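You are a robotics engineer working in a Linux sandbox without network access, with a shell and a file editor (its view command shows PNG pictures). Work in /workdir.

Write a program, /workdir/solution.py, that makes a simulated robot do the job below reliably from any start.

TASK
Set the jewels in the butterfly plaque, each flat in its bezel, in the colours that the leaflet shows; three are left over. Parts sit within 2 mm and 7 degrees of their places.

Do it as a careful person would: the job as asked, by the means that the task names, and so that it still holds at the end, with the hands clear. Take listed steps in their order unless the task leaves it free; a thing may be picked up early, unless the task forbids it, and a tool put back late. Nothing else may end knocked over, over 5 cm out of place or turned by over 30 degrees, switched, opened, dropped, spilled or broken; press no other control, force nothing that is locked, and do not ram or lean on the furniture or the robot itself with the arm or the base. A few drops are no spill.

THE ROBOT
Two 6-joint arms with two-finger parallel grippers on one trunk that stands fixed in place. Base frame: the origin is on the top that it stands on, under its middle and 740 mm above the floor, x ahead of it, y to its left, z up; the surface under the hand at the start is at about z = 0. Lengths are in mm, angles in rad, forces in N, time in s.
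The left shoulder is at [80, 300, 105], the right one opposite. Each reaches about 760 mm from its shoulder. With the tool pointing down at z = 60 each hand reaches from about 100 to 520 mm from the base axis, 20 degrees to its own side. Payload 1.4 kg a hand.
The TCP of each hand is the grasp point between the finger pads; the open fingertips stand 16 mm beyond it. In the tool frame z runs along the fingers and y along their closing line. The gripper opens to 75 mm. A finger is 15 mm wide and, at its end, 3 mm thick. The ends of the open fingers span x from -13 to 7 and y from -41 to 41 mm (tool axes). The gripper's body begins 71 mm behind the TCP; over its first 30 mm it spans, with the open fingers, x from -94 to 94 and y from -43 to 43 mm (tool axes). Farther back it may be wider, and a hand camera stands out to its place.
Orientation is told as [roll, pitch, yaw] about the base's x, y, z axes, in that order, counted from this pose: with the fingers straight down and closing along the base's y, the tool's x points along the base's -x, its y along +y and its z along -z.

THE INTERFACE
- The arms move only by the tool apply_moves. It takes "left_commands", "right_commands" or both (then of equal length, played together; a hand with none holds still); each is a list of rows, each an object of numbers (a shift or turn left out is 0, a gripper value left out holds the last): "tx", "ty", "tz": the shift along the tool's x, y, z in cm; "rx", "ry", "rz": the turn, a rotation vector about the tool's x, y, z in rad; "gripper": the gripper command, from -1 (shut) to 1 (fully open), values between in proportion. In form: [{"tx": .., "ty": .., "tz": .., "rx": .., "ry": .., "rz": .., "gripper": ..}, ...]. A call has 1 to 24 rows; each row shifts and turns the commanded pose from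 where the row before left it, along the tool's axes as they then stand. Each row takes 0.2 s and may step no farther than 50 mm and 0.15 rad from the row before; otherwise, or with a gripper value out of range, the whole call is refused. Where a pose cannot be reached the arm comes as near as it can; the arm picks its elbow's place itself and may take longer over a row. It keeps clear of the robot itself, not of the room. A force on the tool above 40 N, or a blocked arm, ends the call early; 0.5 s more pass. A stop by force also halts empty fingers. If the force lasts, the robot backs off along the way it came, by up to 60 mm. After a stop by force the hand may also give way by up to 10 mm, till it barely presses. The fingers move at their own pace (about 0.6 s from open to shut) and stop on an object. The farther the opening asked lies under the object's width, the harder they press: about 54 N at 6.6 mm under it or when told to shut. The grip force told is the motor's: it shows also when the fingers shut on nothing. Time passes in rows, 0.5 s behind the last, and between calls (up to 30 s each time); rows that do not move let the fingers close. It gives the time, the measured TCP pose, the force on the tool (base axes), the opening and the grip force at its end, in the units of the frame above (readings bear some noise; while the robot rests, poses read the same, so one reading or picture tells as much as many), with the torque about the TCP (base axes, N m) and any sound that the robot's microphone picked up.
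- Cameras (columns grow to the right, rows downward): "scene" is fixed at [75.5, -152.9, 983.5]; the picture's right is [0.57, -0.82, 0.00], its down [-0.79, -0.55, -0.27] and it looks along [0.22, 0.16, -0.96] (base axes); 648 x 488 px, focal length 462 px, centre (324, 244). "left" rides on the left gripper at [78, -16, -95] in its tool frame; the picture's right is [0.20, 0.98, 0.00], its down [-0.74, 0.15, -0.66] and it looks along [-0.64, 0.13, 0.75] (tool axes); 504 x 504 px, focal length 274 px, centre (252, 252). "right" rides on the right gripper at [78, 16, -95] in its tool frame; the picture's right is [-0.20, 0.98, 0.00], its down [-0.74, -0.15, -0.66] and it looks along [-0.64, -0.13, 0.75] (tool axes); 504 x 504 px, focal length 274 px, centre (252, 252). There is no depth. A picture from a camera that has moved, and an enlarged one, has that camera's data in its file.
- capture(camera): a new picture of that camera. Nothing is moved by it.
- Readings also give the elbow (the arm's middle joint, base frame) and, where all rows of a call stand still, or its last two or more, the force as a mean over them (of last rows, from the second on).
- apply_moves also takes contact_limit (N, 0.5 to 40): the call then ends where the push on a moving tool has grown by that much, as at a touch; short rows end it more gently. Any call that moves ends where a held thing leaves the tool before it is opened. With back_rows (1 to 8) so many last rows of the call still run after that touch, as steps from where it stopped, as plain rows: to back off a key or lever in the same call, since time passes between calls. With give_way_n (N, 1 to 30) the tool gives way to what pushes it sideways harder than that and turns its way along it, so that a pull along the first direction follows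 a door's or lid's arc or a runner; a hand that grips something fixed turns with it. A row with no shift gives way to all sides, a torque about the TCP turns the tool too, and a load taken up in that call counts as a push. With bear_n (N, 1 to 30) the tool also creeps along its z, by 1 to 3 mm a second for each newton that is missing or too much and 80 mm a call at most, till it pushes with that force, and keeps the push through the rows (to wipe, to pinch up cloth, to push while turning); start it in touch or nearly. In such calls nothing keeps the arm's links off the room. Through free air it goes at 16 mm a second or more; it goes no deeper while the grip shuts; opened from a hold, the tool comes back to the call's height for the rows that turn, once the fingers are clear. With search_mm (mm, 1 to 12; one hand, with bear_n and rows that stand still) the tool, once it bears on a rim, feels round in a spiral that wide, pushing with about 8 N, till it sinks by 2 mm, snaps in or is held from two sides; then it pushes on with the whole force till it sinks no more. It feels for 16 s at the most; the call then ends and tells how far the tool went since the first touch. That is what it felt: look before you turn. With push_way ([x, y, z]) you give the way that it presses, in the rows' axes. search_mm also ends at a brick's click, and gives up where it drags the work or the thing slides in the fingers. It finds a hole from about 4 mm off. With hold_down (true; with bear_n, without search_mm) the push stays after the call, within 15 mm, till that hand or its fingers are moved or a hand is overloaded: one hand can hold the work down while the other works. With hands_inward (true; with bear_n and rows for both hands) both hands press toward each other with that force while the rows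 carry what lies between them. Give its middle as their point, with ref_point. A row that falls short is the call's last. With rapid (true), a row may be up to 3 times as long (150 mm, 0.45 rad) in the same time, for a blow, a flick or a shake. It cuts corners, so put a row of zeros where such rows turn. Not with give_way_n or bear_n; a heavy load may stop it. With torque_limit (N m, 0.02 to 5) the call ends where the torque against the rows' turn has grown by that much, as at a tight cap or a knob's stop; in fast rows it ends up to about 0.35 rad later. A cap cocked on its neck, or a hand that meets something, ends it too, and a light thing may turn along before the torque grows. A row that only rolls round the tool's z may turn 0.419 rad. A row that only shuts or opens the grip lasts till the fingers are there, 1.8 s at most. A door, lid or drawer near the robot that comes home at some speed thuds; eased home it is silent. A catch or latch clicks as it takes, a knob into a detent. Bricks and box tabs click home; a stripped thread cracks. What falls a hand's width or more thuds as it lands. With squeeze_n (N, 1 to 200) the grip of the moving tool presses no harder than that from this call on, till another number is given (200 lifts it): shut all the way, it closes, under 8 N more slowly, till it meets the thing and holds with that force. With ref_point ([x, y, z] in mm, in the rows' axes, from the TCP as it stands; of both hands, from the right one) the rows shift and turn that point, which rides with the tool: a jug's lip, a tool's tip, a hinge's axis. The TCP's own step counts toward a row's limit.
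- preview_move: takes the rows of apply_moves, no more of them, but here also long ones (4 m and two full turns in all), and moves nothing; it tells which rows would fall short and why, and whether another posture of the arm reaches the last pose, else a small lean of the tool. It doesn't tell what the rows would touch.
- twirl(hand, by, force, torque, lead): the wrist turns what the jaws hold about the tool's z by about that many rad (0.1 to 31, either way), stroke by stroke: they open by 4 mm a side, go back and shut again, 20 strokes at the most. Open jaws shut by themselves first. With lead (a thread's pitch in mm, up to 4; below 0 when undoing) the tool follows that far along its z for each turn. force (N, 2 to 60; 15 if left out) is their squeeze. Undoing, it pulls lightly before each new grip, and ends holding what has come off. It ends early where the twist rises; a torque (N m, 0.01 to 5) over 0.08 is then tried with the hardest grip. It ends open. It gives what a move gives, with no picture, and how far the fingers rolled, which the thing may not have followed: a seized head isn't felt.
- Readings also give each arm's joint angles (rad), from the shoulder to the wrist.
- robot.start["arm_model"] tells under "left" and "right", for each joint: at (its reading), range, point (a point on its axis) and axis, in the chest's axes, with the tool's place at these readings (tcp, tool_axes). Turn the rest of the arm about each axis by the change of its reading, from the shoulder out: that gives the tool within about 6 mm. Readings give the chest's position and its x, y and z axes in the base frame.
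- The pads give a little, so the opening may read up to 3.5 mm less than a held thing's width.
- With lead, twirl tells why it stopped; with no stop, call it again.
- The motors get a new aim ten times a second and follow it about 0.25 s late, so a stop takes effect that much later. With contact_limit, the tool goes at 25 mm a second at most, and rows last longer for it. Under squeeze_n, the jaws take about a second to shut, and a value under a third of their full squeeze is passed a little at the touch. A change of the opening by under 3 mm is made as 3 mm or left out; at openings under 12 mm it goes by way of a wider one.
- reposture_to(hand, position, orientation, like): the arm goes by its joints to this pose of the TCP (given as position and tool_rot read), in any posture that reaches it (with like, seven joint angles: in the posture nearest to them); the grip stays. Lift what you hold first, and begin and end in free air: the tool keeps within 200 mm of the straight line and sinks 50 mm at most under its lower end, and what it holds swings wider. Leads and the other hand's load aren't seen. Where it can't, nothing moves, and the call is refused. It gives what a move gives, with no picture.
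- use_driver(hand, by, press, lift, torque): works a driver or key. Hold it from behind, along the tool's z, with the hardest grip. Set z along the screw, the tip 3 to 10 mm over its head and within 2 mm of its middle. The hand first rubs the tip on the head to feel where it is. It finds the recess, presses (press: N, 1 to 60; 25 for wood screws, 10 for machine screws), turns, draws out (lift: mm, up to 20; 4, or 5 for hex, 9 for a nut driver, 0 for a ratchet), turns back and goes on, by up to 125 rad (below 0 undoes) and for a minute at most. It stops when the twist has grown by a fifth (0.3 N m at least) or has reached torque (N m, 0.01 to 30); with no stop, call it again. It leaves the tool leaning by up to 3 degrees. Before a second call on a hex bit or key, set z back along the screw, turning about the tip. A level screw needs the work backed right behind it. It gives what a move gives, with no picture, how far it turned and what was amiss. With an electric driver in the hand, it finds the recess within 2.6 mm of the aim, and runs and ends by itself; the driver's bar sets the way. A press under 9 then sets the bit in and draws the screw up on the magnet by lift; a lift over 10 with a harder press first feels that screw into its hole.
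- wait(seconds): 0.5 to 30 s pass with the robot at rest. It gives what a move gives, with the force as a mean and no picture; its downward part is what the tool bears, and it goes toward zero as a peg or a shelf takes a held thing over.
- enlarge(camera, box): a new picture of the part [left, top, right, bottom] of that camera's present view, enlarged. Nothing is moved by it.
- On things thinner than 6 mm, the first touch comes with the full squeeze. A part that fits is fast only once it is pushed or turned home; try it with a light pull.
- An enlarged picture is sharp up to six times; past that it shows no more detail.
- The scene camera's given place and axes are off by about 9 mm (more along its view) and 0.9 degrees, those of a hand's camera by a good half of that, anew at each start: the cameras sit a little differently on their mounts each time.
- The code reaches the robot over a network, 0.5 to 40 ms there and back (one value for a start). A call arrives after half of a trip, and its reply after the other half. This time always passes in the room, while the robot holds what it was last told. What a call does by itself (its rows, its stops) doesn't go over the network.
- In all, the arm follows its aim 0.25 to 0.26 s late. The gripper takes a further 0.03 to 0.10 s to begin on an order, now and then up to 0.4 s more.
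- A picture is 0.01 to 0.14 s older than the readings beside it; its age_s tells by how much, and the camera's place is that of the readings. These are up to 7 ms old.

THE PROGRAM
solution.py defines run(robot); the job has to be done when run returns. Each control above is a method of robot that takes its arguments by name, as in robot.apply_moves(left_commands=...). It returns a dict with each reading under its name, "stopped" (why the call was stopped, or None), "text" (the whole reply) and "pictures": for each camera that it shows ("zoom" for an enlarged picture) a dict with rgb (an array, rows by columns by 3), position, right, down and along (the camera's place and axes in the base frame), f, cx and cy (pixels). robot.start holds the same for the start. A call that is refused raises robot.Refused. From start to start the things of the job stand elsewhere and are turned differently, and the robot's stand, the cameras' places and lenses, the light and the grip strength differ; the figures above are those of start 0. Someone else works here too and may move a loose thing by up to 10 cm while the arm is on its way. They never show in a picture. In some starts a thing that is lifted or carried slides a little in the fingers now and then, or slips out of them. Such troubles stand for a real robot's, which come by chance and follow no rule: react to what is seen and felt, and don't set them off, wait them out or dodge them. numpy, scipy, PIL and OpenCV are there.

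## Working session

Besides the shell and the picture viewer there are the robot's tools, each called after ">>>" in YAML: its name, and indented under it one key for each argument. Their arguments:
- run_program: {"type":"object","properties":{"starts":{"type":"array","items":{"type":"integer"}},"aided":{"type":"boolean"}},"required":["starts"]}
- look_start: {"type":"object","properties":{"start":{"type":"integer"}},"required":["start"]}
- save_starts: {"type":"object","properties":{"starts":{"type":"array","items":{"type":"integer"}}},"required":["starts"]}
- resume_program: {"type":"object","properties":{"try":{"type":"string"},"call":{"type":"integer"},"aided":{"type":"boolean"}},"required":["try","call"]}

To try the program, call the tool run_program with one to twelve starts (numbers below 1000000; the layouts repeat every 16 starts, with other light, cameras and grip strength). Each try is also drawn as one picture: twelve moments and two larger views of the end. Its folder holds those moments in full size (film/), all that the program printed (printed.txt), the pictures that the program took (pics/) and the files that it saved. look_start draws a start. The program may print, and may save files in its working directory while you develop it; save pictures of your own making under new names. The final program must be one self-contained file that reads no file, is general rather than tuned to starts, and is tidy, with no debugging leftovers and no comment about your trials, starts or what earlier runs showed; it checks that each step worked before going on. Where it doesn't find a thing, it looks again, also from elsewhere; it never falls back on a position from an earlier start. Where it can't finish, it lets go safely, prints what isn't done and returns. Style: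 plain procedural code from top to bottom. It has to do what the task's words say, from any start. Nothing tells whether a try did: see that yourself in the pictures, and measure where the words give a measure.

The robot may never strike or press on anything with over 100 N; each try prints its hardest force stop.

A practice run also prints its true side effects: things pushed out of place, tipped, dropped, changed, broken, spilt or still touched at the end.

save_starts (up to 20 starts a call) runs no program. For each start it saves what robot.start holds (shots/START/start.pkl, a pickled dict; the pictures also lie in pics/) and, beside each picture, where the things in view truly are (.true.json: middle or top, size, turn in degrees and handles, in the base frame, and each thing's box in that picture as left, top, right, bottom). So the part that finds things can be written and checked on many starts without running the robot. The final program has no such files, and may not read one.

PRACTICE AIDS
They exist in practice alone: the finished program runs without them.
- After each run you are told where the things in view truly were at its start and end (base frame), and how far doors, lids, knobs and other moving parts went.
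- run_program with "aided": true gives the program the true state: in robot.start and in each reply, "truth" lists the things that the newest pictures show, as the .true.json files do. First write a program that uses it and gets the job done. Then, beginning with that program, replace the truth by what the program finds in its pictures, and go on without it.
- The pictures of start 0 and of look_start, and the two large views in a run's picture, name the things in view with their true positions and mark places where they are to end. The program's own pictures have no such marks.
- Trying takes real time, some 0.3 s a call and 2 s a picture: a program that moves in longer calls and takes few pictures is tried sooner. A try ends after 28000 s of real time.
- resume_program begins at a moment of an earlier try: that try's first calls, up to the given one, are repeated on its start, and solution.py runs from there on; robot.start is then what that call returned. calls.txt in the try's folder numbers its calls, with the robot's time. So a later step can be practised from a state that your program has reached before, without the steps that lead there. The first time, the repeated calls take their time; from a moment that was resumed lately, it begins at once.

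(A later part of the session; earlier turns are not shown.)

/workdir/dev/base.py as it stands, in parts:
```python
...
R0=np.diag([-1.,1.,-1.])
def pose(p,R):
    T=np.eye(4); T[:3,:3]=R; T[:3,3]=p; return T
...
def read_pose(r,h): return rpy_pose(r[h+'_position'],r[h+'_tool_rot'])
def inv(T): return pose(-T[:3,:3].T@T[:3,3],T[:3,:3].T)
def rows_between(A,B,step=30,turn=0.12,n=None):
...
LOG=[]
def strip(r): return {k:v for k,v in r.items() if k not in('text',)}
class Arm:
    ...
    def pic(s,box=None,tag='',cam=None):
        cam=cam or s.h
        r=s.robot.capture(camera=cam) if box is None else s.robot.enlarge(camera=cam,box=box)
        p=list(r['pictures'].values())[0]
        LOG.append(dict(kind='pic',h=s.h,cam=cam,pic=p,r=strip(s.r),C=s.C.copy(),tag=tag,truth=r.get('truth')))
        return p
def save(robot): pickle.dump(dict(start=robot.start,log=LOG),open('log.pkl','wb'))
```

View /workdir/tmp/a.png

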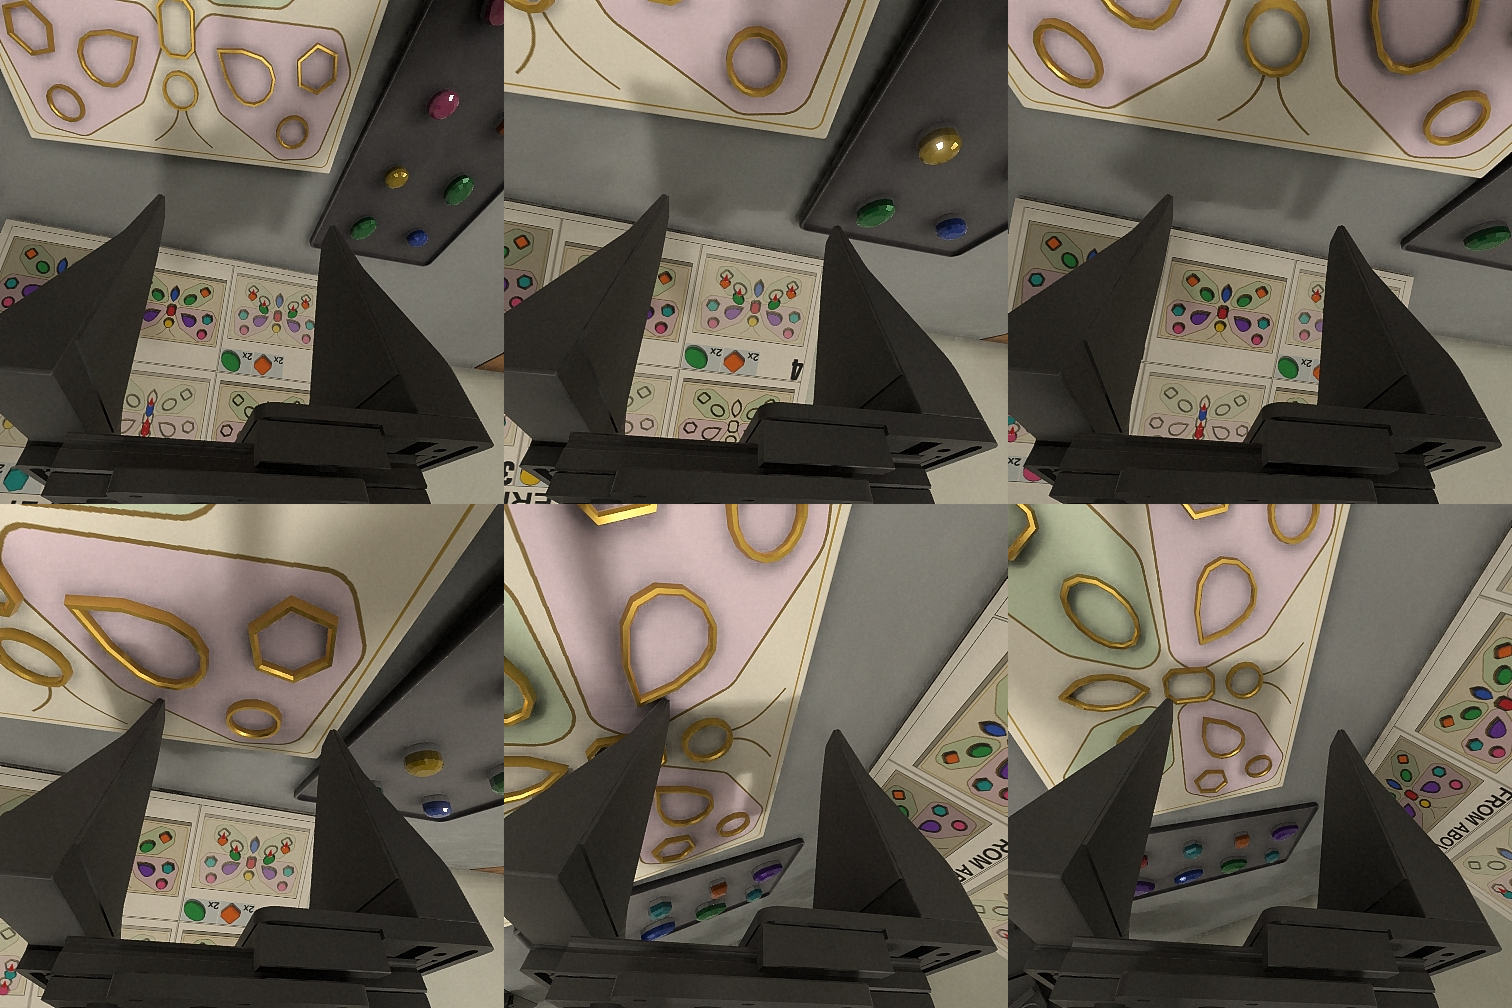

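```bash
cd /workdir; cat > dev/k2.py <<'EOF'
import sys; sys.path.insert(0,'dev')
from base import *
np.set_printoptions(suppress=True,linewidth=150)
q=[0,0,0,np.pi/2,np.pi/2,np.pi/2,0]
for h in ['left','right']:
  P=[]
  for s in range(16):
    m=pickle.load(open(f'shots/{s}/start.pkl','rb'))['arm_model'][h]
    T=np.eye(4);out=[]
    for i in range(7):
        if i==2: continue
        a=np.array(m['axis'][i]);a/=np.linalg.norm(a);p=np.array(m['point'][i])+[0,0,105]
        out.append(np.r_[T[:3,:3]@p+T[:3,3],T[:3,:3]@a])
        R=Rot.from_rotvec(a*(q[i]-m['at'][i])).as_matrix()
        T=T@pose(p-R@p,R)
    out.append(np.r_[T[:3,:3]@(np.array(m['tcp'])+[0,0,105])+T[:3,3],0,0,0])
    P.append(out)
  print(h);print(np.mean(P,0).round(3)); print(np.std(P,0).max(0).round(3)); print(m['range'])
for s in range(16):
    d=pickle.load(open(f'shots/{s}/start.pkl','rb'))
    print(s,d['chest position'],d['left_position'],d['left_tool_rot'],d['right_position'],d['right_tool_rot'])
EOF
python3 dev/k2.py
```

```text
left
[[ 60.    300.     64.1     0.      0.     -1.   ]
 [ 80.001 299.968 105.      0.      1.      0.   ]
 [ 79.979 299.972 369.037   0.      1.     -0.   ]
 [324.981 299.976 429.035   0.      1.     -0.   ]
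 [364.474 299.995 355.027   1.     -0.     -0.   ]
 [324.973 300.008 319.729   0.     -0.      1.   ]
 [280.991 300.004 188.73    0.      0.      0.   ]]
[0.04  0.033 0.038 0.    0.    0.   ]
[[-2.58309, 3.01942], [-1.53589, 2.05949], [0.0, 0.0], [0.03491, 3.05433], [-1.53589, 1.53589], [0.03491, 3.10669], [-2.05949, 2.05949]]
right
[[  60.    -300.      64.1      0.       0.       1.   ]
 [  80.001 -299.96   105.       0.       1.       0.   ]
 [  79.999 -299.976  369.024    0.       1.       0.   ]
 [ 324.995 -299.977  429.027    0.       1.       0.   ]
 [ 364.482 -300.     355.052   -1.       0.      -0.   ]
 [ 324.987 -299.984  319.743    0.       0.      -1.   ]
 [ 281.01  -299.985  188.739    0.       0.       0.   ]]
[0.037 0.036 0.036 0.    0.    0.   ]
[[-2.58309, 3.01942], [-1.53589, 2.05949], [0.0, 0.0], [0.03491, 3.05433], [-1.53589, 1.53589], [0.03491, 3.10669], [-2.05949, 2.05949]]
0 [0.1, -0.3, 105.0] [397.1, 296.3, 123.1] [-0.005, 0.006, 0.002] [393.1, -295.8, 126.0] [0.007, 0.03, -0.002]
1 [0.0, 0.2, 105.1] [397.6, 295.9, 106.9] [-0.005, 0.005, 0.002] [393.8, -295.5, 126.0] [0.007, 0.026, -0.002]
2 [-0.0, 0.0, 105.0] [396.9, 295.5, 131.0] [-0.008, 0.007, 0.0] [396.9, -296.1, 124.1] [0.007, 0.017, -0.003]
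3 [0.0, -0.1, 105.2] [394.0, 295.8, 121.8] [-0.005, 0.019, 0.002] [397.4, -295.9, 124.5] [0.007, 0.016, -0.007]
4 [0.1, 0.0, 104.9] [397.2, 295.0, 127.5] [-0.009, 0.007, 0.0] [397.4, -295.7, 124.4] [0.007, 0.014, -0.004]
5 [-0.2, -0.0, 104.9] [396.3, 295.9, 128.6] [-0.005, 0.009, 0.0] [397.7, -295.5, 124.1] [0.009, 0.014, 0.0]
6 [0.1, 0.1, 105.2] [202.3, 521.5, 119.5] [0.005, 0.009, 0.0] [393.1, -296.3, 127.4] [0.009, 0.026, 0.017]
7 [0.1, 0.1, 105.0] [396.8, 295.3, 132.2] [-0.009, 0.008, 0.0] [396.8, -295.6, 124.5] [0.009, 0.016, 0.0]
8 [-0.2, -0.1, 104.9] [395.2, 295.9, 121.8] [-0.007, 0.014, 0.004] [397.1, -295.7, 124.9] [0.01, 0.012, -0.002]
9 [0.0, 0.0, 105.0] [397.0, 295.5, 124.9] [-0.007, 0.005, 0.002] [396.1, -295.6, 124.2] [0.005, 0.021, -0.004]
10 [0.0, 0.0, 104.9] [392.2, 295.2, 122.0] [-0.007, 0.026, 0.0] [396.9, -295.5, 124.3] [0.007, 0.017, 0.002]
11 [0.0, -0.0, 105.1] [397.7, 295.5, 112.9] [-0.007, 0.003, 0.002] [398.0, -294.7, 123.9] [0.009, 0.014, -0.002]
12 [0.1, 0.0, 105.1] [397.5, 295.7, 121.3] [-0.008, 0.003, 0.0] [397.3, -296.1, 124.2] [0.007, 0.016, -0.002]
13 [-0.1, 0.0, 105.1] [194.0, 526.5, 127.0] [0.005, 0.003, 0.002] [392.2, -295.6, 126.2] [0.009, 0.03, 0.002]
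14 [-0.1, -0.0, 105.0] [397.1, 295.8, 127.4] [-0.007, 0.005, 0.002] [398.2, -295.9, 124.1] [0.007, 0.012, -0.002]
15 [0.0, -0.2, 104.9] [185.4, 529.8, 116.4] [0.003, 0.008, -0.002] [397.6, -295.6, 123.7] [0.007, 0.012, -0.002]
```

```bash
cd /workdir; cat >> dev/base.py <<'EOF'
# ---- kinematics: q = (turn, shoulder, elbow, wrist pitch, wrist roll, tool turn), all zero with the upper arm upright and the tool down
BASE={'left':np.array([60.,300.,105.]),'right':np.array([60.,-300.,105.])}
def Rx(a): c,s=np.cos(a),np.sin(a); return np.array([[1,0,0],[0,c,-s],[0,s,c]])
def Ry(a): c,s=np.cos(a),np.sin(a); return np.array([[c,0,s],[0,1,0],[-s,0,c]])
def Rz(a): c,s=np.cos(a),np.sin(a); return np.array([[c,-s,0],[s,c,0],[0,0,1]])
UP,FORE,WR,TOOL=264.0,np.array([245.,0,60.]),74.0,np.array([44.,0,166.3])
def limits(h):
    lo=np.array([-2.58,-1.536,0.035-np.pi/2,-1.536-np.pi/2,-1.536,-2.059]);hi=np.array([2.58,2.059,3.054-np.pi/2,1.536-np.pi/2,1.536,2.059])
    return lo,hi
def fk(h,q):
    A=Rz(q[0]);R=A@Ry(q[1]+q[2]+q[3])
    W=BASE[h]+A@([20,0,0]+Ry(q[1])@[0,0,UP]+Ry(q[1]+q[2])@FORE)+R@[0,0,-WR]
    R=R@Rx(q[4])@Rz(q[5])@R0
    return pose(W+R@TOOL,R)
def ik(h,T):
    W=T[:3,3]-T[:3,:3]@TOOL-BASE[h]
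    q0=np.arctan2(W[1],W[0])
    M=Rz(-q0)@T[:3,:3]@R0
    th=np.arctan2(M[0,2],M[2,2]);q4=-np.arcsin(M[1,2]);q5=np.arctan2(M[1,0],M[1,1])
    x=np.hypot(W[0],W[1])-20+WR*np.sin(th);z=W[2]+WR*np.cos(th)
    L=np.hypot(FORE[0],FORE[2]);d=np.hypot(x,z)
    c=(d*d-UP*UP-L*L)/(2*UP*L)
    if abs(c)>1: return None
    b=np.arccos(c)
    q1=np.arctan2(x,z)-np.arctan2(L*np.sin(b),UP+L*np.cos(b))
    q2=b-np.arctan2(FORE[0],FORE[2])
    return np.array([q0,q1,q2,th-q1-q2,q4,q5])
def margin(h,T):
    q=ik(h,T)
    if q is None: return -1
    lo,hi=limits(h); return min((q-lo).min(),(hi-q).min())
def qread(r,h):
    a=np.array(r[h+'_joint angles'])[[0,1,3,4,5,6]]-[0,0,np.pi/2,np.pi/2,np.pi/2,0]
    return a*([-1,1,1,1,1,1] if h=='left' else [1,1,1,1,-1,-1])
def jgo(s,T,grip=None,tag='',step=30,turn=0.12,still=0,quiet=True,**kw):
    assert margin(s.h,T)>0.0,(tag,T,ik(s.h,T))
    qa,qb=ik(s.h,s.C),ik(s.h,T)
    n=1
    while True:
        P=[s.C]+[fk(s.h,qa+(qb-qa)*k/n) for k in range(1,n+1)]
        rows=[rows_between(P[i],P[i+1],n=1)[0] for i in range(n)]
        if max(np.linalg.norm([r['tx'],r['ty'],r['tz']]) for r in rows)*10<=step and max(np.linalg.norm([r['rx'],r['ry'],r['rz']]) for r in rows)<=turn: break
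        n+=1
    rows+=[{} for i in range(still)]
    if grip is not None: rows[0]['gripper']=grip
    for i in range(0,len(rows),24):
        s.r=s.robot.apply_moves(**{s.h+'_commands':rows[i:i+24]},**kw)
    s.C=T.copy()
    LOG.append(dict(kind='move',h=s.h,C=T.copy(),r=strip(s.r),tag=tag))
    if s.r['stopped'] or 'short' in s.r['text']: print(tag,s.r['stopped'],[l for l in s.r['text'].split('\n') if 'short' in l])
    return s.r
Arm.jgo=jgo
EOF
cat > dev/k3.py <<'EOF'
import sys; sys.path.insert(0,'dev')
from base import *
import matplotlib; matplotlib.use('Agg'); import matplotlib.pyplot as plt
EOF
python3 dev/k3.py 2>&1 | tail -1
cat > dev/k3.py <<'EOF'
import sys; sys.path.insert(0,'dev')
from base import *
np.set_printoptions(suppress=True,linewidth=150)
D=pickle.load(open('runs/003_start3/log.pkl','rb'))
E=[]
for e in D['log'][:100]:
    r=e['r'];M=read_pose(r,'left');q=ik('left',M)
    assert np.allclose(fk('left',q),M,atol=1e-6)
    E.append(np.r_[q-qread(r,'left'),ik('left',e['C'])-q]*1000)
E=np.array(E);print(E.mean(0).round(1));print(E.std(0).round(1));print(E.min(0).round(1),'\n',E.max(0).round(1))
r=D['start'];print(ik('right',read_pose(r,'right')).round(3),qread(r,'right').round(3))
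for h in ['left']:
  for pitch in [0,-0.2,-0.4,-0.6]:
    for z in [25,60,120]:
      for yaw in [0,1.57]:
        ok=[x for x in range(0,800,5) if margin(h,pose([60+x,300,z],Rz(yaw)@Ry(pitch)@R0))>0.06]
        print(pitch,z,yaw,min(ok),max(ok),end=' | ')
    print()
EOF
python3 dev/k3.py; pip list 2>/dev/null | head -30
```

```text
ModuleNotFoundError: No module named 'matplotlib'
[ 0.2  0.  -0.   0.  -0.1  0.1  1.1 -1.2 -3.5  3.5  4.6  0.4]
[0.7 0.7 0.9 0.9 0.7 0.8 3.9 6.8 7.9 4.7 1.4 5.3]
[ -1.4  -1.9  -2.2  -2.4  -1.3  -1.8  -7.  -20.9 -19.5  -9.8   2.8  -7.9] 
 [ 2.5  1.6  1.7  2.4  1.4  2.4  7.9 12.6 10.9 13.6  9.2 11. ]
[ 0.007  0.446 -0.289 -0.141  0.007 -0.014] [ 0.007  0.445 -0.286 -0.142  0.007 -0.014]
0 25 0 0 455 | 0 25 1.57 0 500 | 0 60 0 15 435 | 0 60 1.57 40 475 | 0 120 0 80 370 | 0 120 1.57 115 415 | 
-0.2 25 0 15 510 | -0.2 25 1.57 35 500 | -0.2 60 0 25 500 | -0.2 60 1.57 60 475 | -0.2 120 0 65 460 | -0.2 120 1.57 125 410 | 
-0.4 25 0 30 560 | -0.4 25 1.57 60 495 | -0.4 60 0 35 550 | -0.4 60 1.57 80 470 | -0.4 120 0 55 520 | -0.4 120 1.57 155 395 | 
-0.6 25 0 80 615 | -0.6 25 1.57 155 485 | -0.6 60 0 60 600 | -0.6 60 1.57 155 455 | -0.6 120 0 60 575 | -0.6 120 1.57 205 365 | 
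```

```bash
cd /workdir; cat > dev/e2.py <<'EOF'
def tool(p,yaw,pitch=0,roll=0): return pose(p,Rz(yaw)@Ry(pitch)@Rx(roll)@R0)
def run(robot):
    rng=np.random.default_rng(1)
    L=Arm(robot,'left');R=Arm(robot,'right')
    L.jgo(tool([200,540,120],1.0));R.jgo(tool([200,-540,120],-1.0))
    L.pic(cam='scene',tag='scene')
    for y in [190,240,290]:
        for x in [175,232,290]:
            L.pic([x,y,x+108,y+81],cam='scene',tag='tile')
    for A,yaw0 in [(L,-0.9),(R,1.0)]:
        A.jgo(tool([330,BASE[A.h][1]*0.7,120],0))
        for g in [1,0.4,-0.3,-1,1]:
            A.jgo(A.C,grip=g,still=3);A.pic([126,100,378,352],tag='fingers')
        n=0
        while n<22:
            T=tool([rng.uniform(170,320),rng.uniform(-50,170),rng.uniform(60,100)],yaw0+rng.uniform(-1.7,1.7),rng.choice([0,0,-0.3,0.2]))
            if margin(A.h,T)<0.08: continue
            U=A.C.copy();U[2,3]=max(U[2,3],85)
            V=T.copy();V[2,3]=max(V[2,3],85)
            if margin(A.h,V)<0.03: continue
            A.jgo(U);A.jgo(V);A.jgo(T,still=1);A.pic(tag='view');n+=1
        if A is L:
            A.jgo(tool([240,63,100],-0.5));A.jgo(tool([240,63,65],-0.5))
            q0=ik(A.h,A.C)
            for j in range(6):
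                for k in [3,0,-1,-2,-3,-1,0,1,2,3,0]:
                    q=q0.copy();q[j]+=k*[0.008,0.01,0.01,0.015,0.015,0.02][j]
                    A.jgo(fk(A.h,q),still=1);A.pic(tag='lash%d'%j)
        U=A.C.copy();U[2,3]=100;A.jgo(U)
        A.jgo(tool([330,BASE[A.h][1]*1.0,120],0))
    save(robot)
EOF
cat dev/base.py dev/e2.py > solution.py
```

```text
(no output)
```

>>> run_program:
  starts: [3]

```text
start 3: the program ran to its end; ended at 304 s after 351 calls; force stops 0; side effects: none; picture: runs/004_start3/film.png
truly, at the start (base frame, mm): butterfly plaque middle [240.0, 63.0, 12.0], turned -84.0 degrees; yellow round jewel middle [318.0, 273.0, 12.0], turned -9.0 degrees; red oblong jewel middle [192.0, -168.0, 12.0], turned -2.0 degrees; blue marquise jewel middle [254.0, -239.0, 12.0], turned 9.0 degrees; purple teardrop jewel middle [190.0, -236.0, 12.0], turned -19.0 degrees; pink round jewel middle [252.0, 273.0, 12.0], turned -25.0 degrees; teal hexagon jewel middle [258.0, -171.0, 12.0], turned 17.0 degrees; green oval jewel middle [317.0, 341.0, 12.0], turned 13.0 degrees; orange square jewel middle [251.0, 341.0, 12.0], turned 1.0 degrees; purple teardrop jewel middle [391.0, -177.0, 12.0], turned 19.0 degrees; pink round jewel middle [185.0, 340.0, 12.0], turned 4.0 degrees; teal hexagon jewel middle [386.0, -245.0, 12.0], turned 31.0 degrees; green oval jewel middle [384.0, 274.0, 12.0], turned -20.0 degrees; orange square jewel middle [324.0, -174.0, 12.0], turned 1.0 degrees; blue round jewel middle [383.0, 342.0, 12.0], turned -1.0 degrees; green teardrop jewel middle [322.0, -242.0, 12.0], turned 4.0 degrees
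truly, at the end (base frame, mm): butterfly plaque middle [240.0, 63.0, 12.0], turned -84.0 degrees; yellow round jewel middle [318.0, 273.0, 12.0], turned -9.0 degrees; red oblong jewel middle [192.0, -168.0, 12.0], turned -2.0 degrees; blue marquise jewel middle [254.0, -239.0, 12.0], turned 9.0 degrees; purple teardrop jewel middle [190.0, -236.0, 12.0], turned -19.0 degrees; pink round jewel middle [252.0, 273.0, 12.0], turned -25.0 degrees; teal hexagon jewel middle [258.0, -171.0, 12.0], turned 17.0 degrees; green oval jewel middle [317.0, 341.0, 12.0], turned 13.0 degrees; orange square jewel middle [251.0, 341.0, 12.0], turned 1.0 degrees; purple teardrop jewel middle [391.0, -177.0, 12.0], turned 19.0 degrees; pink round jewel middle [185.0, 340.0, 12.0], turned 4.0 degrees; teal hexagon jewel middle [386.0, -245.0, 12.0], turned 31.0 degrees; green oval jewel middle [384.0, 274.0, 12.0], turned -20.0 degrees; orange square jewel middle [324.0, -174.0, 12.0], turned 1.0 degrees; jewel tray middle [284.0, 307.0, 5.0], turned -89.0 degrees; blue round jewel middle [383.0, 342.0, 12.0], turned -1.0 degrees
 stopped in row 11 (right hand): the arm was blocked; the commanded pose is now the measured one []
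 None ["right hand out of reach, approached as far as the arm can: row 2 (row 2: the arm would meet the robot's body; short by 9.0 mm and 0.087 rad)"]
 None ["right hand out of reach, approached as far as the arm can: row 1 (row 1: the arm would meet the robot's body; short by 15.0 mm and 0.0 rad)"]
 None ["right hand out of reach, approached as far as the arm can: row 1 (row 1: the arm would meet the robot's body; short by 19.0 mm and 0.087 rad)"]
 None ["right hand out of reach, approached as far as the arm can: row 1 (row 1: the arm would meet the robot's body; short by 9.0 mm and 0.0 rad)"]
```

```bash
cd /workdir; ls runs/
```

```text
002_start3
003_start3
004_start3
```

```bash
cd /workdir; cat > dev/k4.py <<'EOF'
import sys; sys.path.insert(0,'dev')
from base import *
import cv2
np.set_printoptions(suppress=True,linewidth=170)
D=pickle.load(open('runs/004_start3/log.pkl','rb'))
prev=None;n=0
for i,e in enumerate(D['log']):
    if e['kind']=='move':
        r=e['r'];M=read_pose(r,e['h'])
        if r['stopped'] or any('reach' in k or 'short' in k for k in r):
            print(i,e['h'],'from',prev['C'][:3,3].round(),ik(e['h'],prev['C']).round(2),'to',e['C'][:3,3].round(),ik(e['h'],e['C']).round(2),'at',M[:3,3],ik(e['h'],M).round(2),r['right_wrist_force'],r['t'])
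        prev=e
pics=[e for e in D['log'] if e['kind']=='pic']
f=[e['pic']['rgb'] for e in pics if e['tag']=='fingers']
cv2.imwrite('tmp/a.png',np.vstack([np.hstack([f[0],f[2],f[3]]),np.hstack([pics[1]['pic']['rgb'][:,:504].repeat(1,0)[:488],pics[5]['pic']['rgb'][:,:504],pics[7]['pic']['rgb'][:,:504]])])[:,:,::-1])
print([(e['r'][e['h']+'_width']) for e in pics if e['tag']=='fingers'])
EOF
python3 dev/k4.py
```

```text
Traceback (most recent call last):
  File "/workdir/dev/k4.py", line 11, in <module>
    print(i,e['h'],'from',prev['C'][:3,3].round(),ik(e['h'],prev['C']).round(2),'to',e['C'][:3,3].round(),ik(e['h'],e['C']).round(2),'at',M[:3,3],ik(e['h'],M).round(2),r['right_wrist_force'],r['t'])
                                                  ^^^^^^^^^^^^^^^^^^^^^^^^^^
AttributeError: 'NoneType' object has no attribute 'round'
```

View /workdir/tmp/a.png

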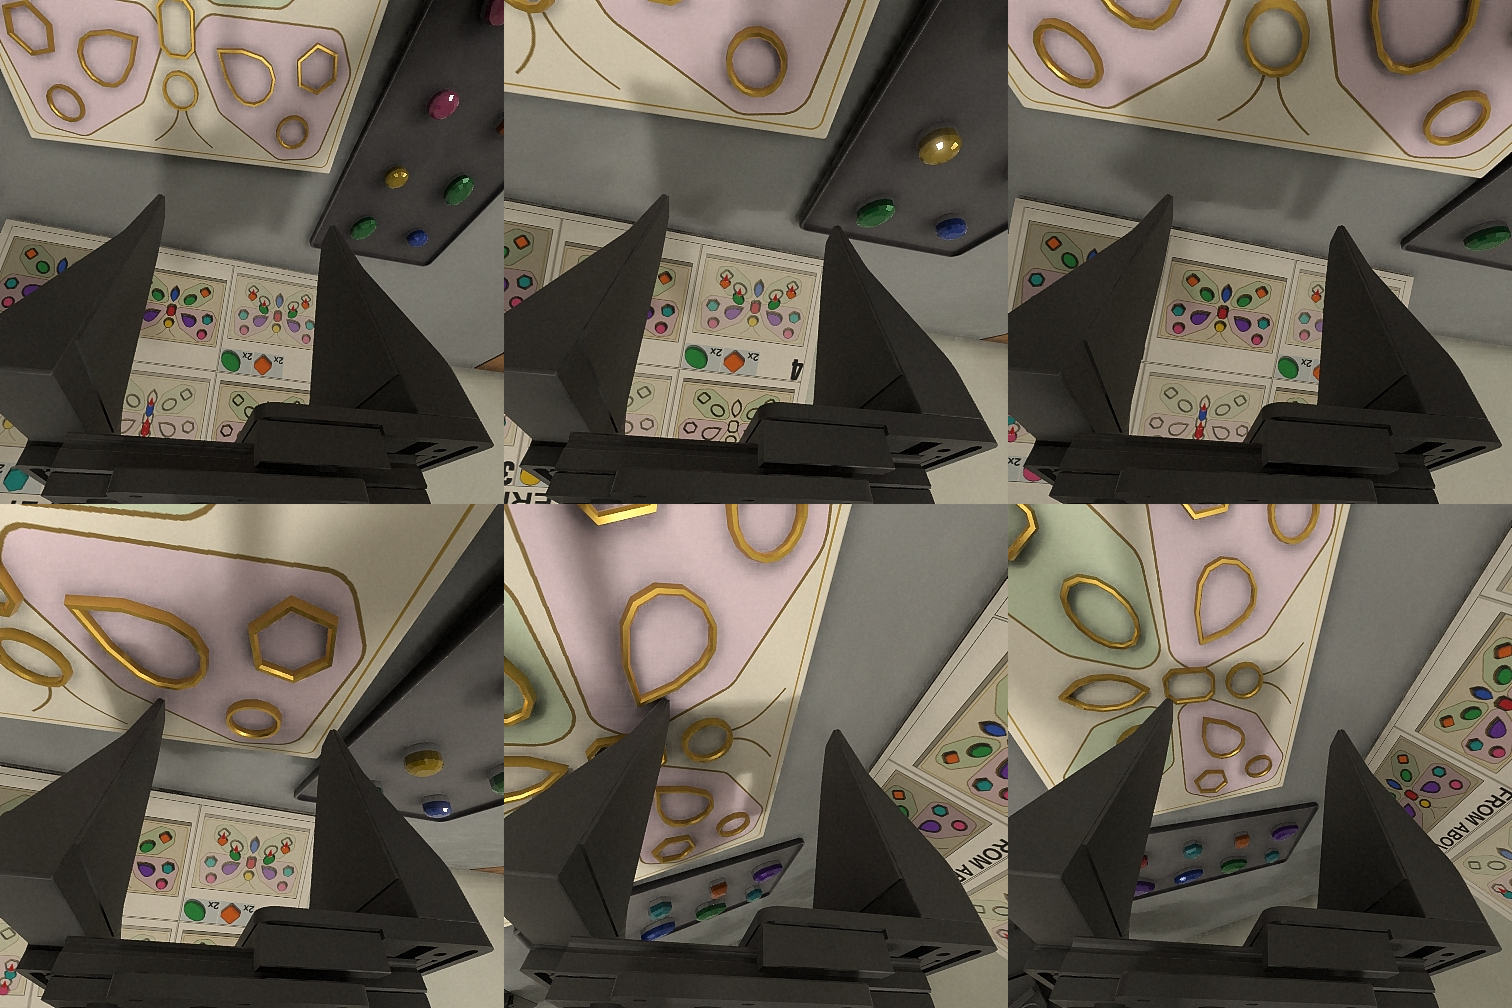

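```bash
cd /workdir; sed -i "s/^import cv2/import cv2\n_ik=ik\nik=lambda h,T: _ik(h,T) if _ik(h,T) is not None else np.zeros(6)/" dev/k4.py; python3 dev/k4.py
```

```text
1 right from [200. 540. 120.] [0. 0. 0. 0. 0. 0.] to [ 200. -540.  120.] [-1.04  0.19  0.07 -0.26 -0.    0.04] at [ 284.2 -494.5  121.5] [-0.71  0.28 -0.05 -0.21 -0.01  0.01] [0.1, 1.2, 1.1] 5.5
271 right from [186.  -5.  85.] [ 1.18  0.12  0.27 -0.6  -0.22 -0.79] to [182.  57.  85.] [ 1.26  0.4  -0.1  -0.33 -0.3  -1.51] at [105.8  20.3  91.6] [ 1.43  0.13  0.24 -0.56 -0.2  -0.86] [0.6, -0.7, -0.8] 214.8
272 right from [182.  57.  85.] [ 1.26  0.4  -0.1  -0.33 -0.3  -1.51] to [182.  57.  69.] [ 1.26  0.41 -0.04 -0.39 -0.3  -1.51] at [105.7  20.3  91.6] [ 1.43  0.13  0.24 -0.56 -0.2  -0.86] [0.3, -0.7, 0.6] 215.6
275 right from [182.  57.  85.] [ 1.26  0.4  -0.1  -0.33 -0.3  -1.51] to [192. 162.  85.] [ 1.3   0.85 -0.8  -0.21 -0.25 -0.98] at [103.4  26.8 108.8] [ 1.44  0.15  0.14 -0.48 -0.2  -0.85] [-0.5, -1.3, -0.6] 217.1
276 right from [192. 162.  85.] [ 1.3   0.85 -0.8  -0.21 -0.25 -0.98] to [192. 162.  76.] [ 1.3   0.83 -0.75 -0.25 -0.25 -0.98] at [103.4  26.8 108.9] [ 1.44  0.15  0.14 -0.48 -0.2  -0.85] [0.0, -0.8, -0.3] 217.8
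[75.0, 52.9, 25.9, 0.0, 74.8, 75.0, 52.9, 25.9, 0.0, 75.0]
```

View /workdir/tmp/a.png

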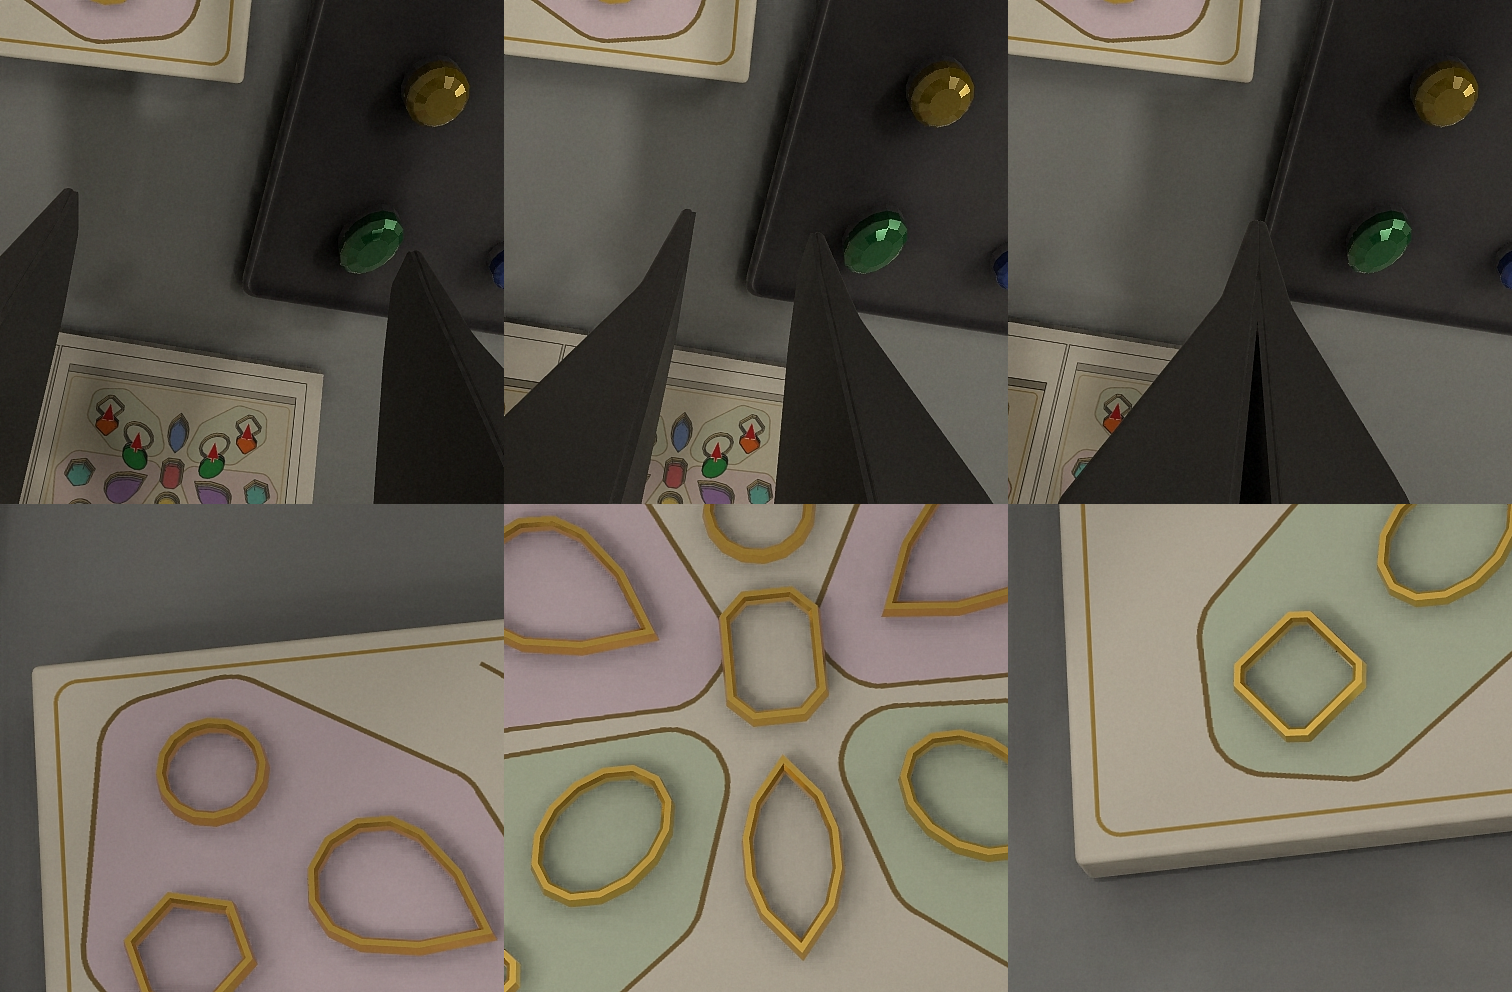

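```bash
cd /workdir; cat > dev/vis.py <<'EOF'
import sys; sys.path.insert(0,'/workdir/dev')
from base import *
import cv2
from scipy import ndimage as ndi
from scipy.optimize import least_squares
np.set_printoptions(suppress=True,linewidth=170)
def campose(p): return pose(p['position'],Rot.from_matrix(np.array([p['right'],p['down'],p['along']]).T).as_matrix())
def tf(T,P): return P@T[:3,:3].T+T[:3,3]
def proj(p,Pc): return Pc[...,:2]/Pc[...,2:]*p['f']+[p['cx']-0.5,p['cy']-0.5]
def expv(x): return pose(x[:3],Rot.from_rotvec(x[3:6]).as_matrix())
def sample(img,uv):
    sh=uv.shape[:-1];uv=uv.reshape(-1,2)
    if img.ndim==2: return ndi.map_coordinates(img,[uv[:,1],uv[:,0]],order=1,mode='nearest').reshape(sh)
    return np.stack([ndi.map_coordinates(img[...,c],[uv[:,1],uv[:,0]],order=1,mode='nearest') for c in range(img.shape[2])],-1).reshape(sh+(-1,))
def rectify(pics,X,z=0,s=5,ext=(145,110)):
    xs=np.arange(-ext[0]*s,ext[0]*s+1)/s;ys=np.arange(ext[1]*s,-ext[1]*s-1,-1)/s
    G=np.stack([*np.meshgrid(xs,ys),np.full((len(ys),len(xs)),z)],-1)
    acc=np.zeros(G.shape);W=np.zeros(G.shape[:2])+1e-9
    for p in pics:
        uv=proj(p,tf(X,G)).astype(np.float32);H,Wd=p['rgb'].shape[:2]
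        w=np.clip(np.minimum(np.minimum(uv[...,0],Wd-1-uv[...,0]),np.minimum(uv[...,1],H-1-uv[...,1])),0,None)**2
        acc+=cv2.remap(p['rgb'].astype(np.float32),uv[...,0],uv[...,1],cv2.INTER_CUBIC)*w[...,None];W+=w
    return acc/W[...,None]
EOF
cat > dev/m1.py <<'EOF'
from vis import *
D=pickle.load(open('runs/004_start3/log.pkl','rb'))
tiles=[e['pic'] for e in D['log'] if e['kind']=='pic' and e['tag']=='tile']
X=inv(campose(tiles[0]))@pose([240,63,20],Rz(np.radians(-84)))
s=5;ext=(165,130)
def borders(im,guess,rng):
    # ridge of 'blue deficit' along the four straight border lines
    g=np.log(im[...,2]+5);g=ndi.gaussian_filter(g,1.5)
    out=[]
    for side,(ax,sg) in enumerate([(0,1),(0,-1),(1,1),(1,-1)]):
        for t in np.linspace(-1,1,60)*([88,123][ax]):
            d=guess[ax]*sg+np.arange(-rng,rng,0.05)
            P=np.stack([d,d*0+t],-1) if ax==0 else np.stack([d*0+t,d],-1)
            v=sample(g,np.stack([(P[:,0]+ext[0])*s,(ext[1]-P[:,1])*s],-1))
            r=np.minimum(np.roll(v,25),np.roll(v,-25))-v;r[:25]=r[-25:]=0
            k=r.argmax()
            if r[k]>0.3:
                w=np.clip(r-r[k]*0.3,0,None)*(abs(np.arange(len(r))-k)<20)
                out.append((ax,sg,*((P*w[:,None]).sum(0)/w.sum())))
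    return np.array(out)
im=rectify(tiles,X,ext=ext)
m=(im.mean(-1)>115).astype(np.uint8);m=ndi.binary_fill_holes(m).astype(np.uint8)
c=max(cv2.findContours(m,0,1)[0],key=cv2.contourArea);(cx,cy),(w,h),a=cv2.minAreaRect(c);print(cx/s-ext[0],ext[1]-cy/s,w/s,h/s,a)
a=(a+45)%90-45
X=X@pose([cx/s-ext[0],ext[1]-cy/s,0],Rz(-np.radians(a)))
half=[130,95]
for it in range(4):
    im=rectify(tiles,X,ext=ext);B=borders(im,half,5 if it==0 else 3)
    rays=tf(X,np.c_[B[:,2:],B[:,0]*0])
    def res(x):
        Y=inv(X@expv(x));o=Y[:3,3];d=rays@Y[:3,:3].T;P=o+d*(-o[2]/d[:,2])[:,None]
        ax=B[:,0].astype(int);return P[np.arange(len(B)),ax]*B[:,1]-np.array([130,x[6]])[ax]
    r=least_squares(res,np.r_[np.zeros(6),half[1]],loss='soft_l1',f_scale=0.1);X=X@expv(r.x);half=[130,r.x[6]];print(len(B),r.x.round(4),np.std(r.fun),np.median(abs(r.fun)))
print(campose(tiles[0])@X)
im=rectify(tiles,X,ext=(145,110));np.save('tmp/rect.npy',im);np.save('tmp/Xscene.npy',X)
cv2.imwrite('tmp/a.png',np.clip(im*1.25,0,255)[:,:,::-1])
print(im[550-20:550+20,1380:1410].mean((0,2)).round());print(im[550-20:550+20,40:70].mean((0,2)).round());print(im[40:70,700:750].mean((1,2)).round());print(im[1030:1060,700:750].mean((1,2)).round())
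EOF
python3 dev/m1.py
```

```text
-5.397973632812494 5.697924804687503 272.074169921875 202.547998046875 0.5906572937965393
240 [ 0.8766 -1.3098  4.0767  0.0095  0.0141  0.0026 94.798 ] 1.034911250877143 0.009594550575471317
240 [ 0.0065 -0.0076  0.0471  0.0002  0.0001 -0.     94.7985] 0.005256279754781421 0.0033183782084194036
240 [ 0.0002  0.0001 -0.0007  0.      0.     -0.     94.7985] 0.005389857320031633 0.003453048093398081
240 [-0.     -0.0001  0.0001  0.     -0.     -0.     94.7983] 0.0054089498910049995 0.0034505785252179066
[[  0.09689858   0.99526025  -0.00822831 243.87376975]
 [ -0.99519247   0.09676712  -0.01510195  67.95975847]
 [ -0.01423414   0.00965211   0.9998521   24.12305534]
 [  0.           0.           0.           1.        ]]
[144. 142. 142. 142. 142. 142. 142. 142. 142. 142. 142. 141. 142. 142. 140. 136. 132. 127. 122. 114. 106. 102.  74.  40.  42.  47.  47.  49.  51.  52.]
[ 68.  67.  67.  68.  70.  70.  62.  79. 121. 131. 132. 136. 137. 139. 140. 140. 141. 141. 142. 142. 142. 142. 142. 142. 142. 143. 143. 143. 143. 142.]
[ 64.  64.  64.  64.  64.  64.  64.  64.  62.  56.  73. 108. 125. 129. 131. 136. 141. 143. 142. 142. 142. 142. 142. 142. 143. 142. 142. 142. 142. 142.]
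[153. 153. 152. 152. 152. 153. 153. 153. 153. 153. 154. 154. 153. 154. 155. 154. 152. 151. 149. 146. 143. 141. 134. 119. 101.  91.  92.  91.  90.  89.]/workdir/dev/m1.py:8: RuntimeWarning: invalid value encountered in log
  g=np.log(im[...,2]+5);g=ndi.gaussian_filter(g,1.5)
[ WARN:0@6.570] global loadsave.cpp:1063 imwrite_ Unsupported depth image for selected encoder is fallbacked to CV_8U.
```

```bash
cd /workdir; sed -i 's/np.array(\[130,x\[6\]\])/np.array([129.5,x[6]])/; s/half=\[130,r.x\[6\]\]/half=[129.5,r.x[6]]/; s/np.log(im\[...,2\]+5)/np.log(np.clip(im[...,2],0,None)+5)/; /^print(im\[550/d' dev/m1.py; python3 dev/m1.py 2>/dev/null | tail -5
```

```text
240 [ 0.      0.     -0.     -0.      0.      0.     94.4353] 0.005190669458423542 0.003475893356466031
[[  0.09688837   0.99526143  -0.00820567 242.6547885 ]
 [ -0.99519326   0.09675711  -0.01511435  67.72606338]
 [ -0.01424877   0.00963063   0.9998521   27.64177425]
 [  0.           0.           0.           1.        ]]
```

View /workdir/tmp/a.png

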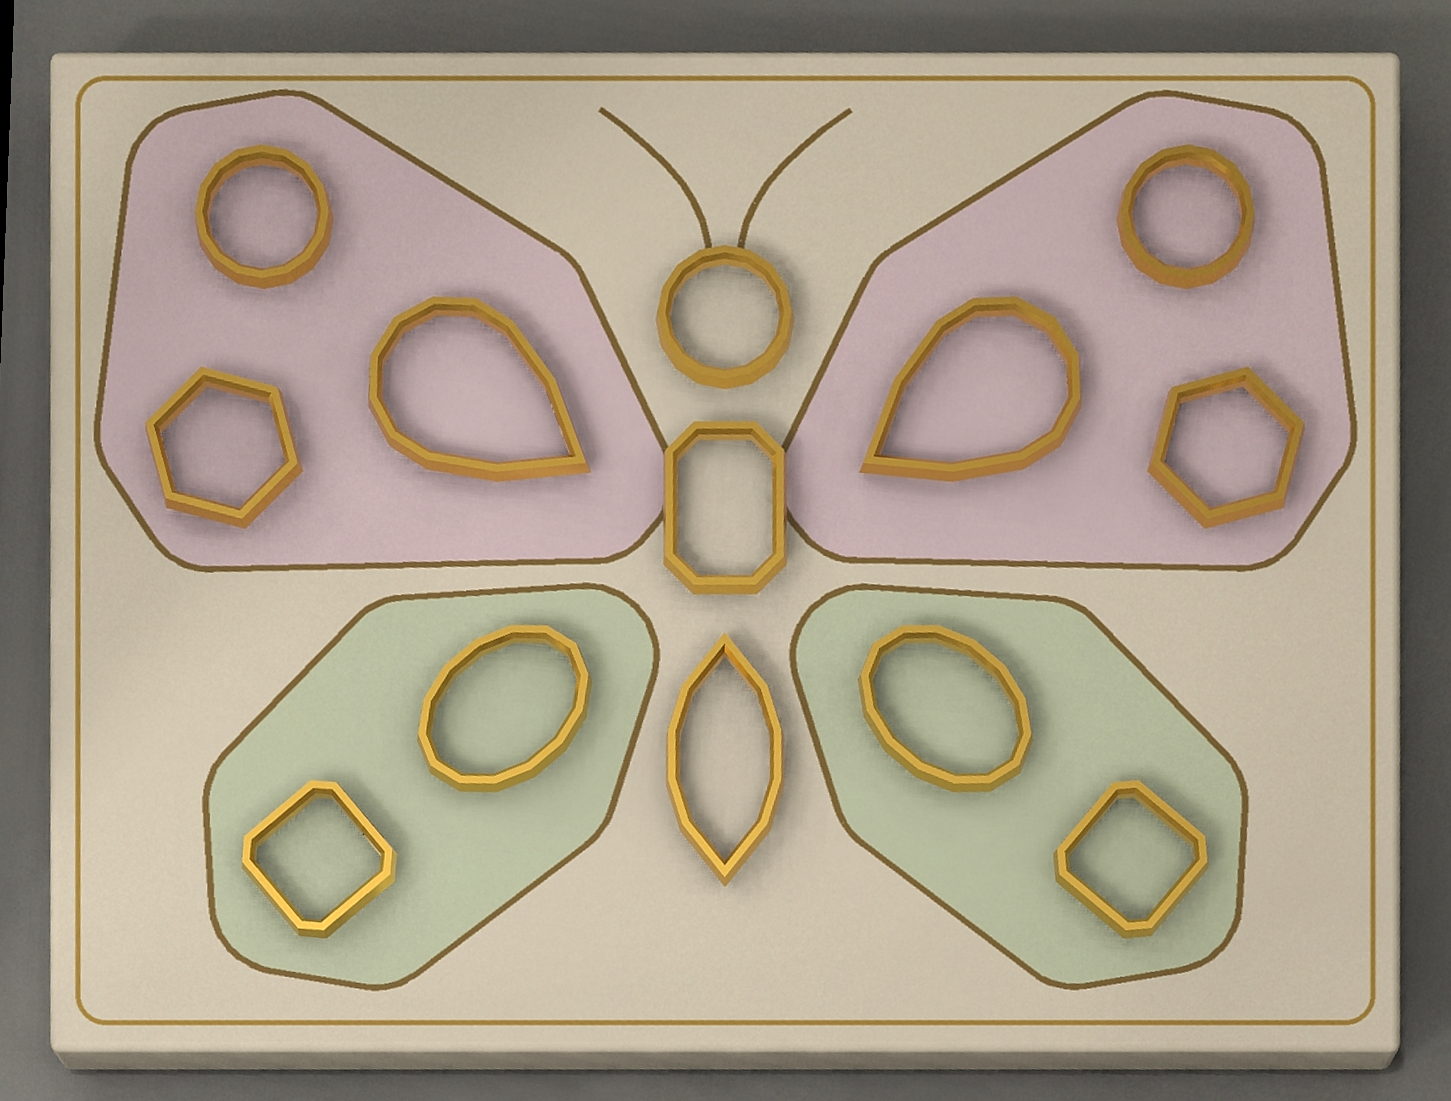

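```bash
cd /workdir; cat > dev/m2.py <<'EOF'
from vis import *
im=np.load('tmp/rect.npy');s=5;ext=(145,110)
g=ndi.gaussian_filter(np.log(np.clip(im[...,2],0,None)+5),1.0)
def at(P): return sample(g,np.stack([(P[...,0]+ext[0])*s,(ext[1]-P[...,1])*s],-1))
def px(p): return np.array([[(x/s-145),(110-y/s)] for x,y in p])
def resample(P,d,closed):
    if closed: P=np.vstack([P,P[:1]])
    L=np.r_[0,np.cumsum(np.linalg.norm(np.diff(P,axis=0),axis=1))];t=np.arange(0,L[-1],d)
    return np.stack([np.interp(t,L,P[:,0]),np.interp(t,L,P[:,1])],-1)
def snap(P,closed,rng):
    T=np.gradient(ndi.gaussian_filter1d(P,2,axis=0,mode='nearest'),axis=0);N=T[:,::-1]*[1,-1];N/=np.linalg.norm(N,axis=1)[:,None]
    d=np.arange(-rng-1.3,rng+1.3,0.05);off=[]
    for m in (1,-1):
        v=np.exp(at((P[:,None]+N[:,None]*d[None,:,None])*[m,1]));o=[]
        for row in v:
            k=26+row[26:-26].argmin();lo=row[k];a=(row[k-24]+lo)/2;b=(row[k+24]+lo)/2
            i=k
            while row[i]<a and i>k-24:i-=1
            j=k
            while row[j]<b and j<k+24:j+=1
            o.append((d[i]+d[j])/2)
        off.append(o)
    off=np.array(off);return P+N*ndi.gaussian_filter1d(off.mean(0),1.0)[:,None],np.median(abs(off[0]-off[1])),off
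C={'upper':(px([(792,435),(872,268),(885,254),(1135,100),(1165,93),(1280,113),(1308,132),(1322,165),(1354,440),(1347,468),(1300,540),(1275,562),(1245,569),(850,559),(820,550),(795,527)]),False),
 'lower':(px([(862,587),(1062,599),(1085,610),(1232,762),(1245,795),(1239,912),(1225,947),(1192,968),(1075,987),(1045,980),(852,835),(840,815),(795,680),(794,640),(822,597)]),True),
 'ant':(px([(742,240),(752,207),(772,178),(805,145),(848,111)]),False)}
out={}
for k,(P,closed) in C.items():
    P=resample(P,0.5,closed)
    for rng in (1.5,0.5,0.5): P,d,off=snap(P,closed,rng)
    Q=cv2.approxPolyDP(P.astype(np.float32)[:,None],0.11,closed)[:,0].astype(float);print(k,len(Q),d,np.percentile(abs(off[0]-off[1]),90));out[k]=Q.round(1)
    print([tuple(q) for q in Q.round(1).tolist()])
pickle.dump(out,open('tmp/lines.pkl','wb'))
EOF
python3 dev/m2.py
```

```text
upper 52 0.12500000000000033 0.2250000000000001
[(13.2, 23.1), (28.7, 55.1), (30.0, 57.2), (31.7, 59.0), (34.2, 60.7), (80.5, 89.5), (81.9, 90.1), (84.7, 91.2), (88.3, 91.5), (90.3, 91.4), (109.5, 87.8), (112.2, 86.7), (114.3, 85.3), (116.3, 83.2), (117.7, 81.2), (118.2, 80.3), (119.4, 77.0), (125.7, 25.4), (125.6, 21.9), (125.1, 19.5), (124.2, 17.2), (114.4, 2.4), (113.5, 1.2), (111.7, -0.6), (109.8, -1.9), (108.1, -2.8), (105.2, -3.5), (103.2, -3.7), (95.7, -3.6), (93.7, -3.4), (88.2, -3.4), (86.2, -3.3), (80.2, -3.3), (78.7, -3.1), (73.2, -3.1), (71.2, -2.9), (65.2, -2.9), (63.7, -2.8), (57.7, -2.8), (55.7, -2.6), (50.2, -2.6), (48.2, -2.4), (42.2, -2.4), (40.7, -2.3), (34.7, -2.3), (33.2, -2.1), (24.7, -2.0), (22.7, -1.6), (20.3, -0.6), (19.0, 0.1), (16.7, 1.9), (14.4, 4.6)]
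lower 38 0.12500000000000022 0.30000000000000027
[(17.1, -12.0), (17.8, -11.2), (19.7, -9.7), (21.4, -8.7), (24.2, -7.6), (27.4, -7.2), (65.8, -9.6), (67.3, -9.9), (68.7, -10.4), (71.0, -11.5), (72.2, -12.3), (76.5, -16.5), (100.2, -40.8), (101.5, -42.4), (102.7, -44.6), (103.5, -47.0), (104.0, -49.9), (102.8, -70.9), (102.4, -73.3), (101.6, -75.7), (99.6, -79.1), (96.7, -81.6), (94.5, -82.8), (91.3, -83.9), (71.5, -87.2), (70.1, -87.4), (68.6, -87.3), (65.6, -86.6), (64.2, -86.1), (61.2, -84.2), (27.4, -58.5), (25.5, -56.9), (23.8, -54.4), (23.0, -52.7), (14.1, -24.6), (13.6, -21.1), (13.9, -18.2), (15.4, -14.4)]
ant 8 0.12500000000000033 0.2800000000000003
[(3.5, 62.0), (4.6, 66.3), (6.6, 70.3), (8.8, 73.7), (11.7, 77.1), (15.7, 80.9), (19.5, 84.1), (24.4, 87.7)]
```

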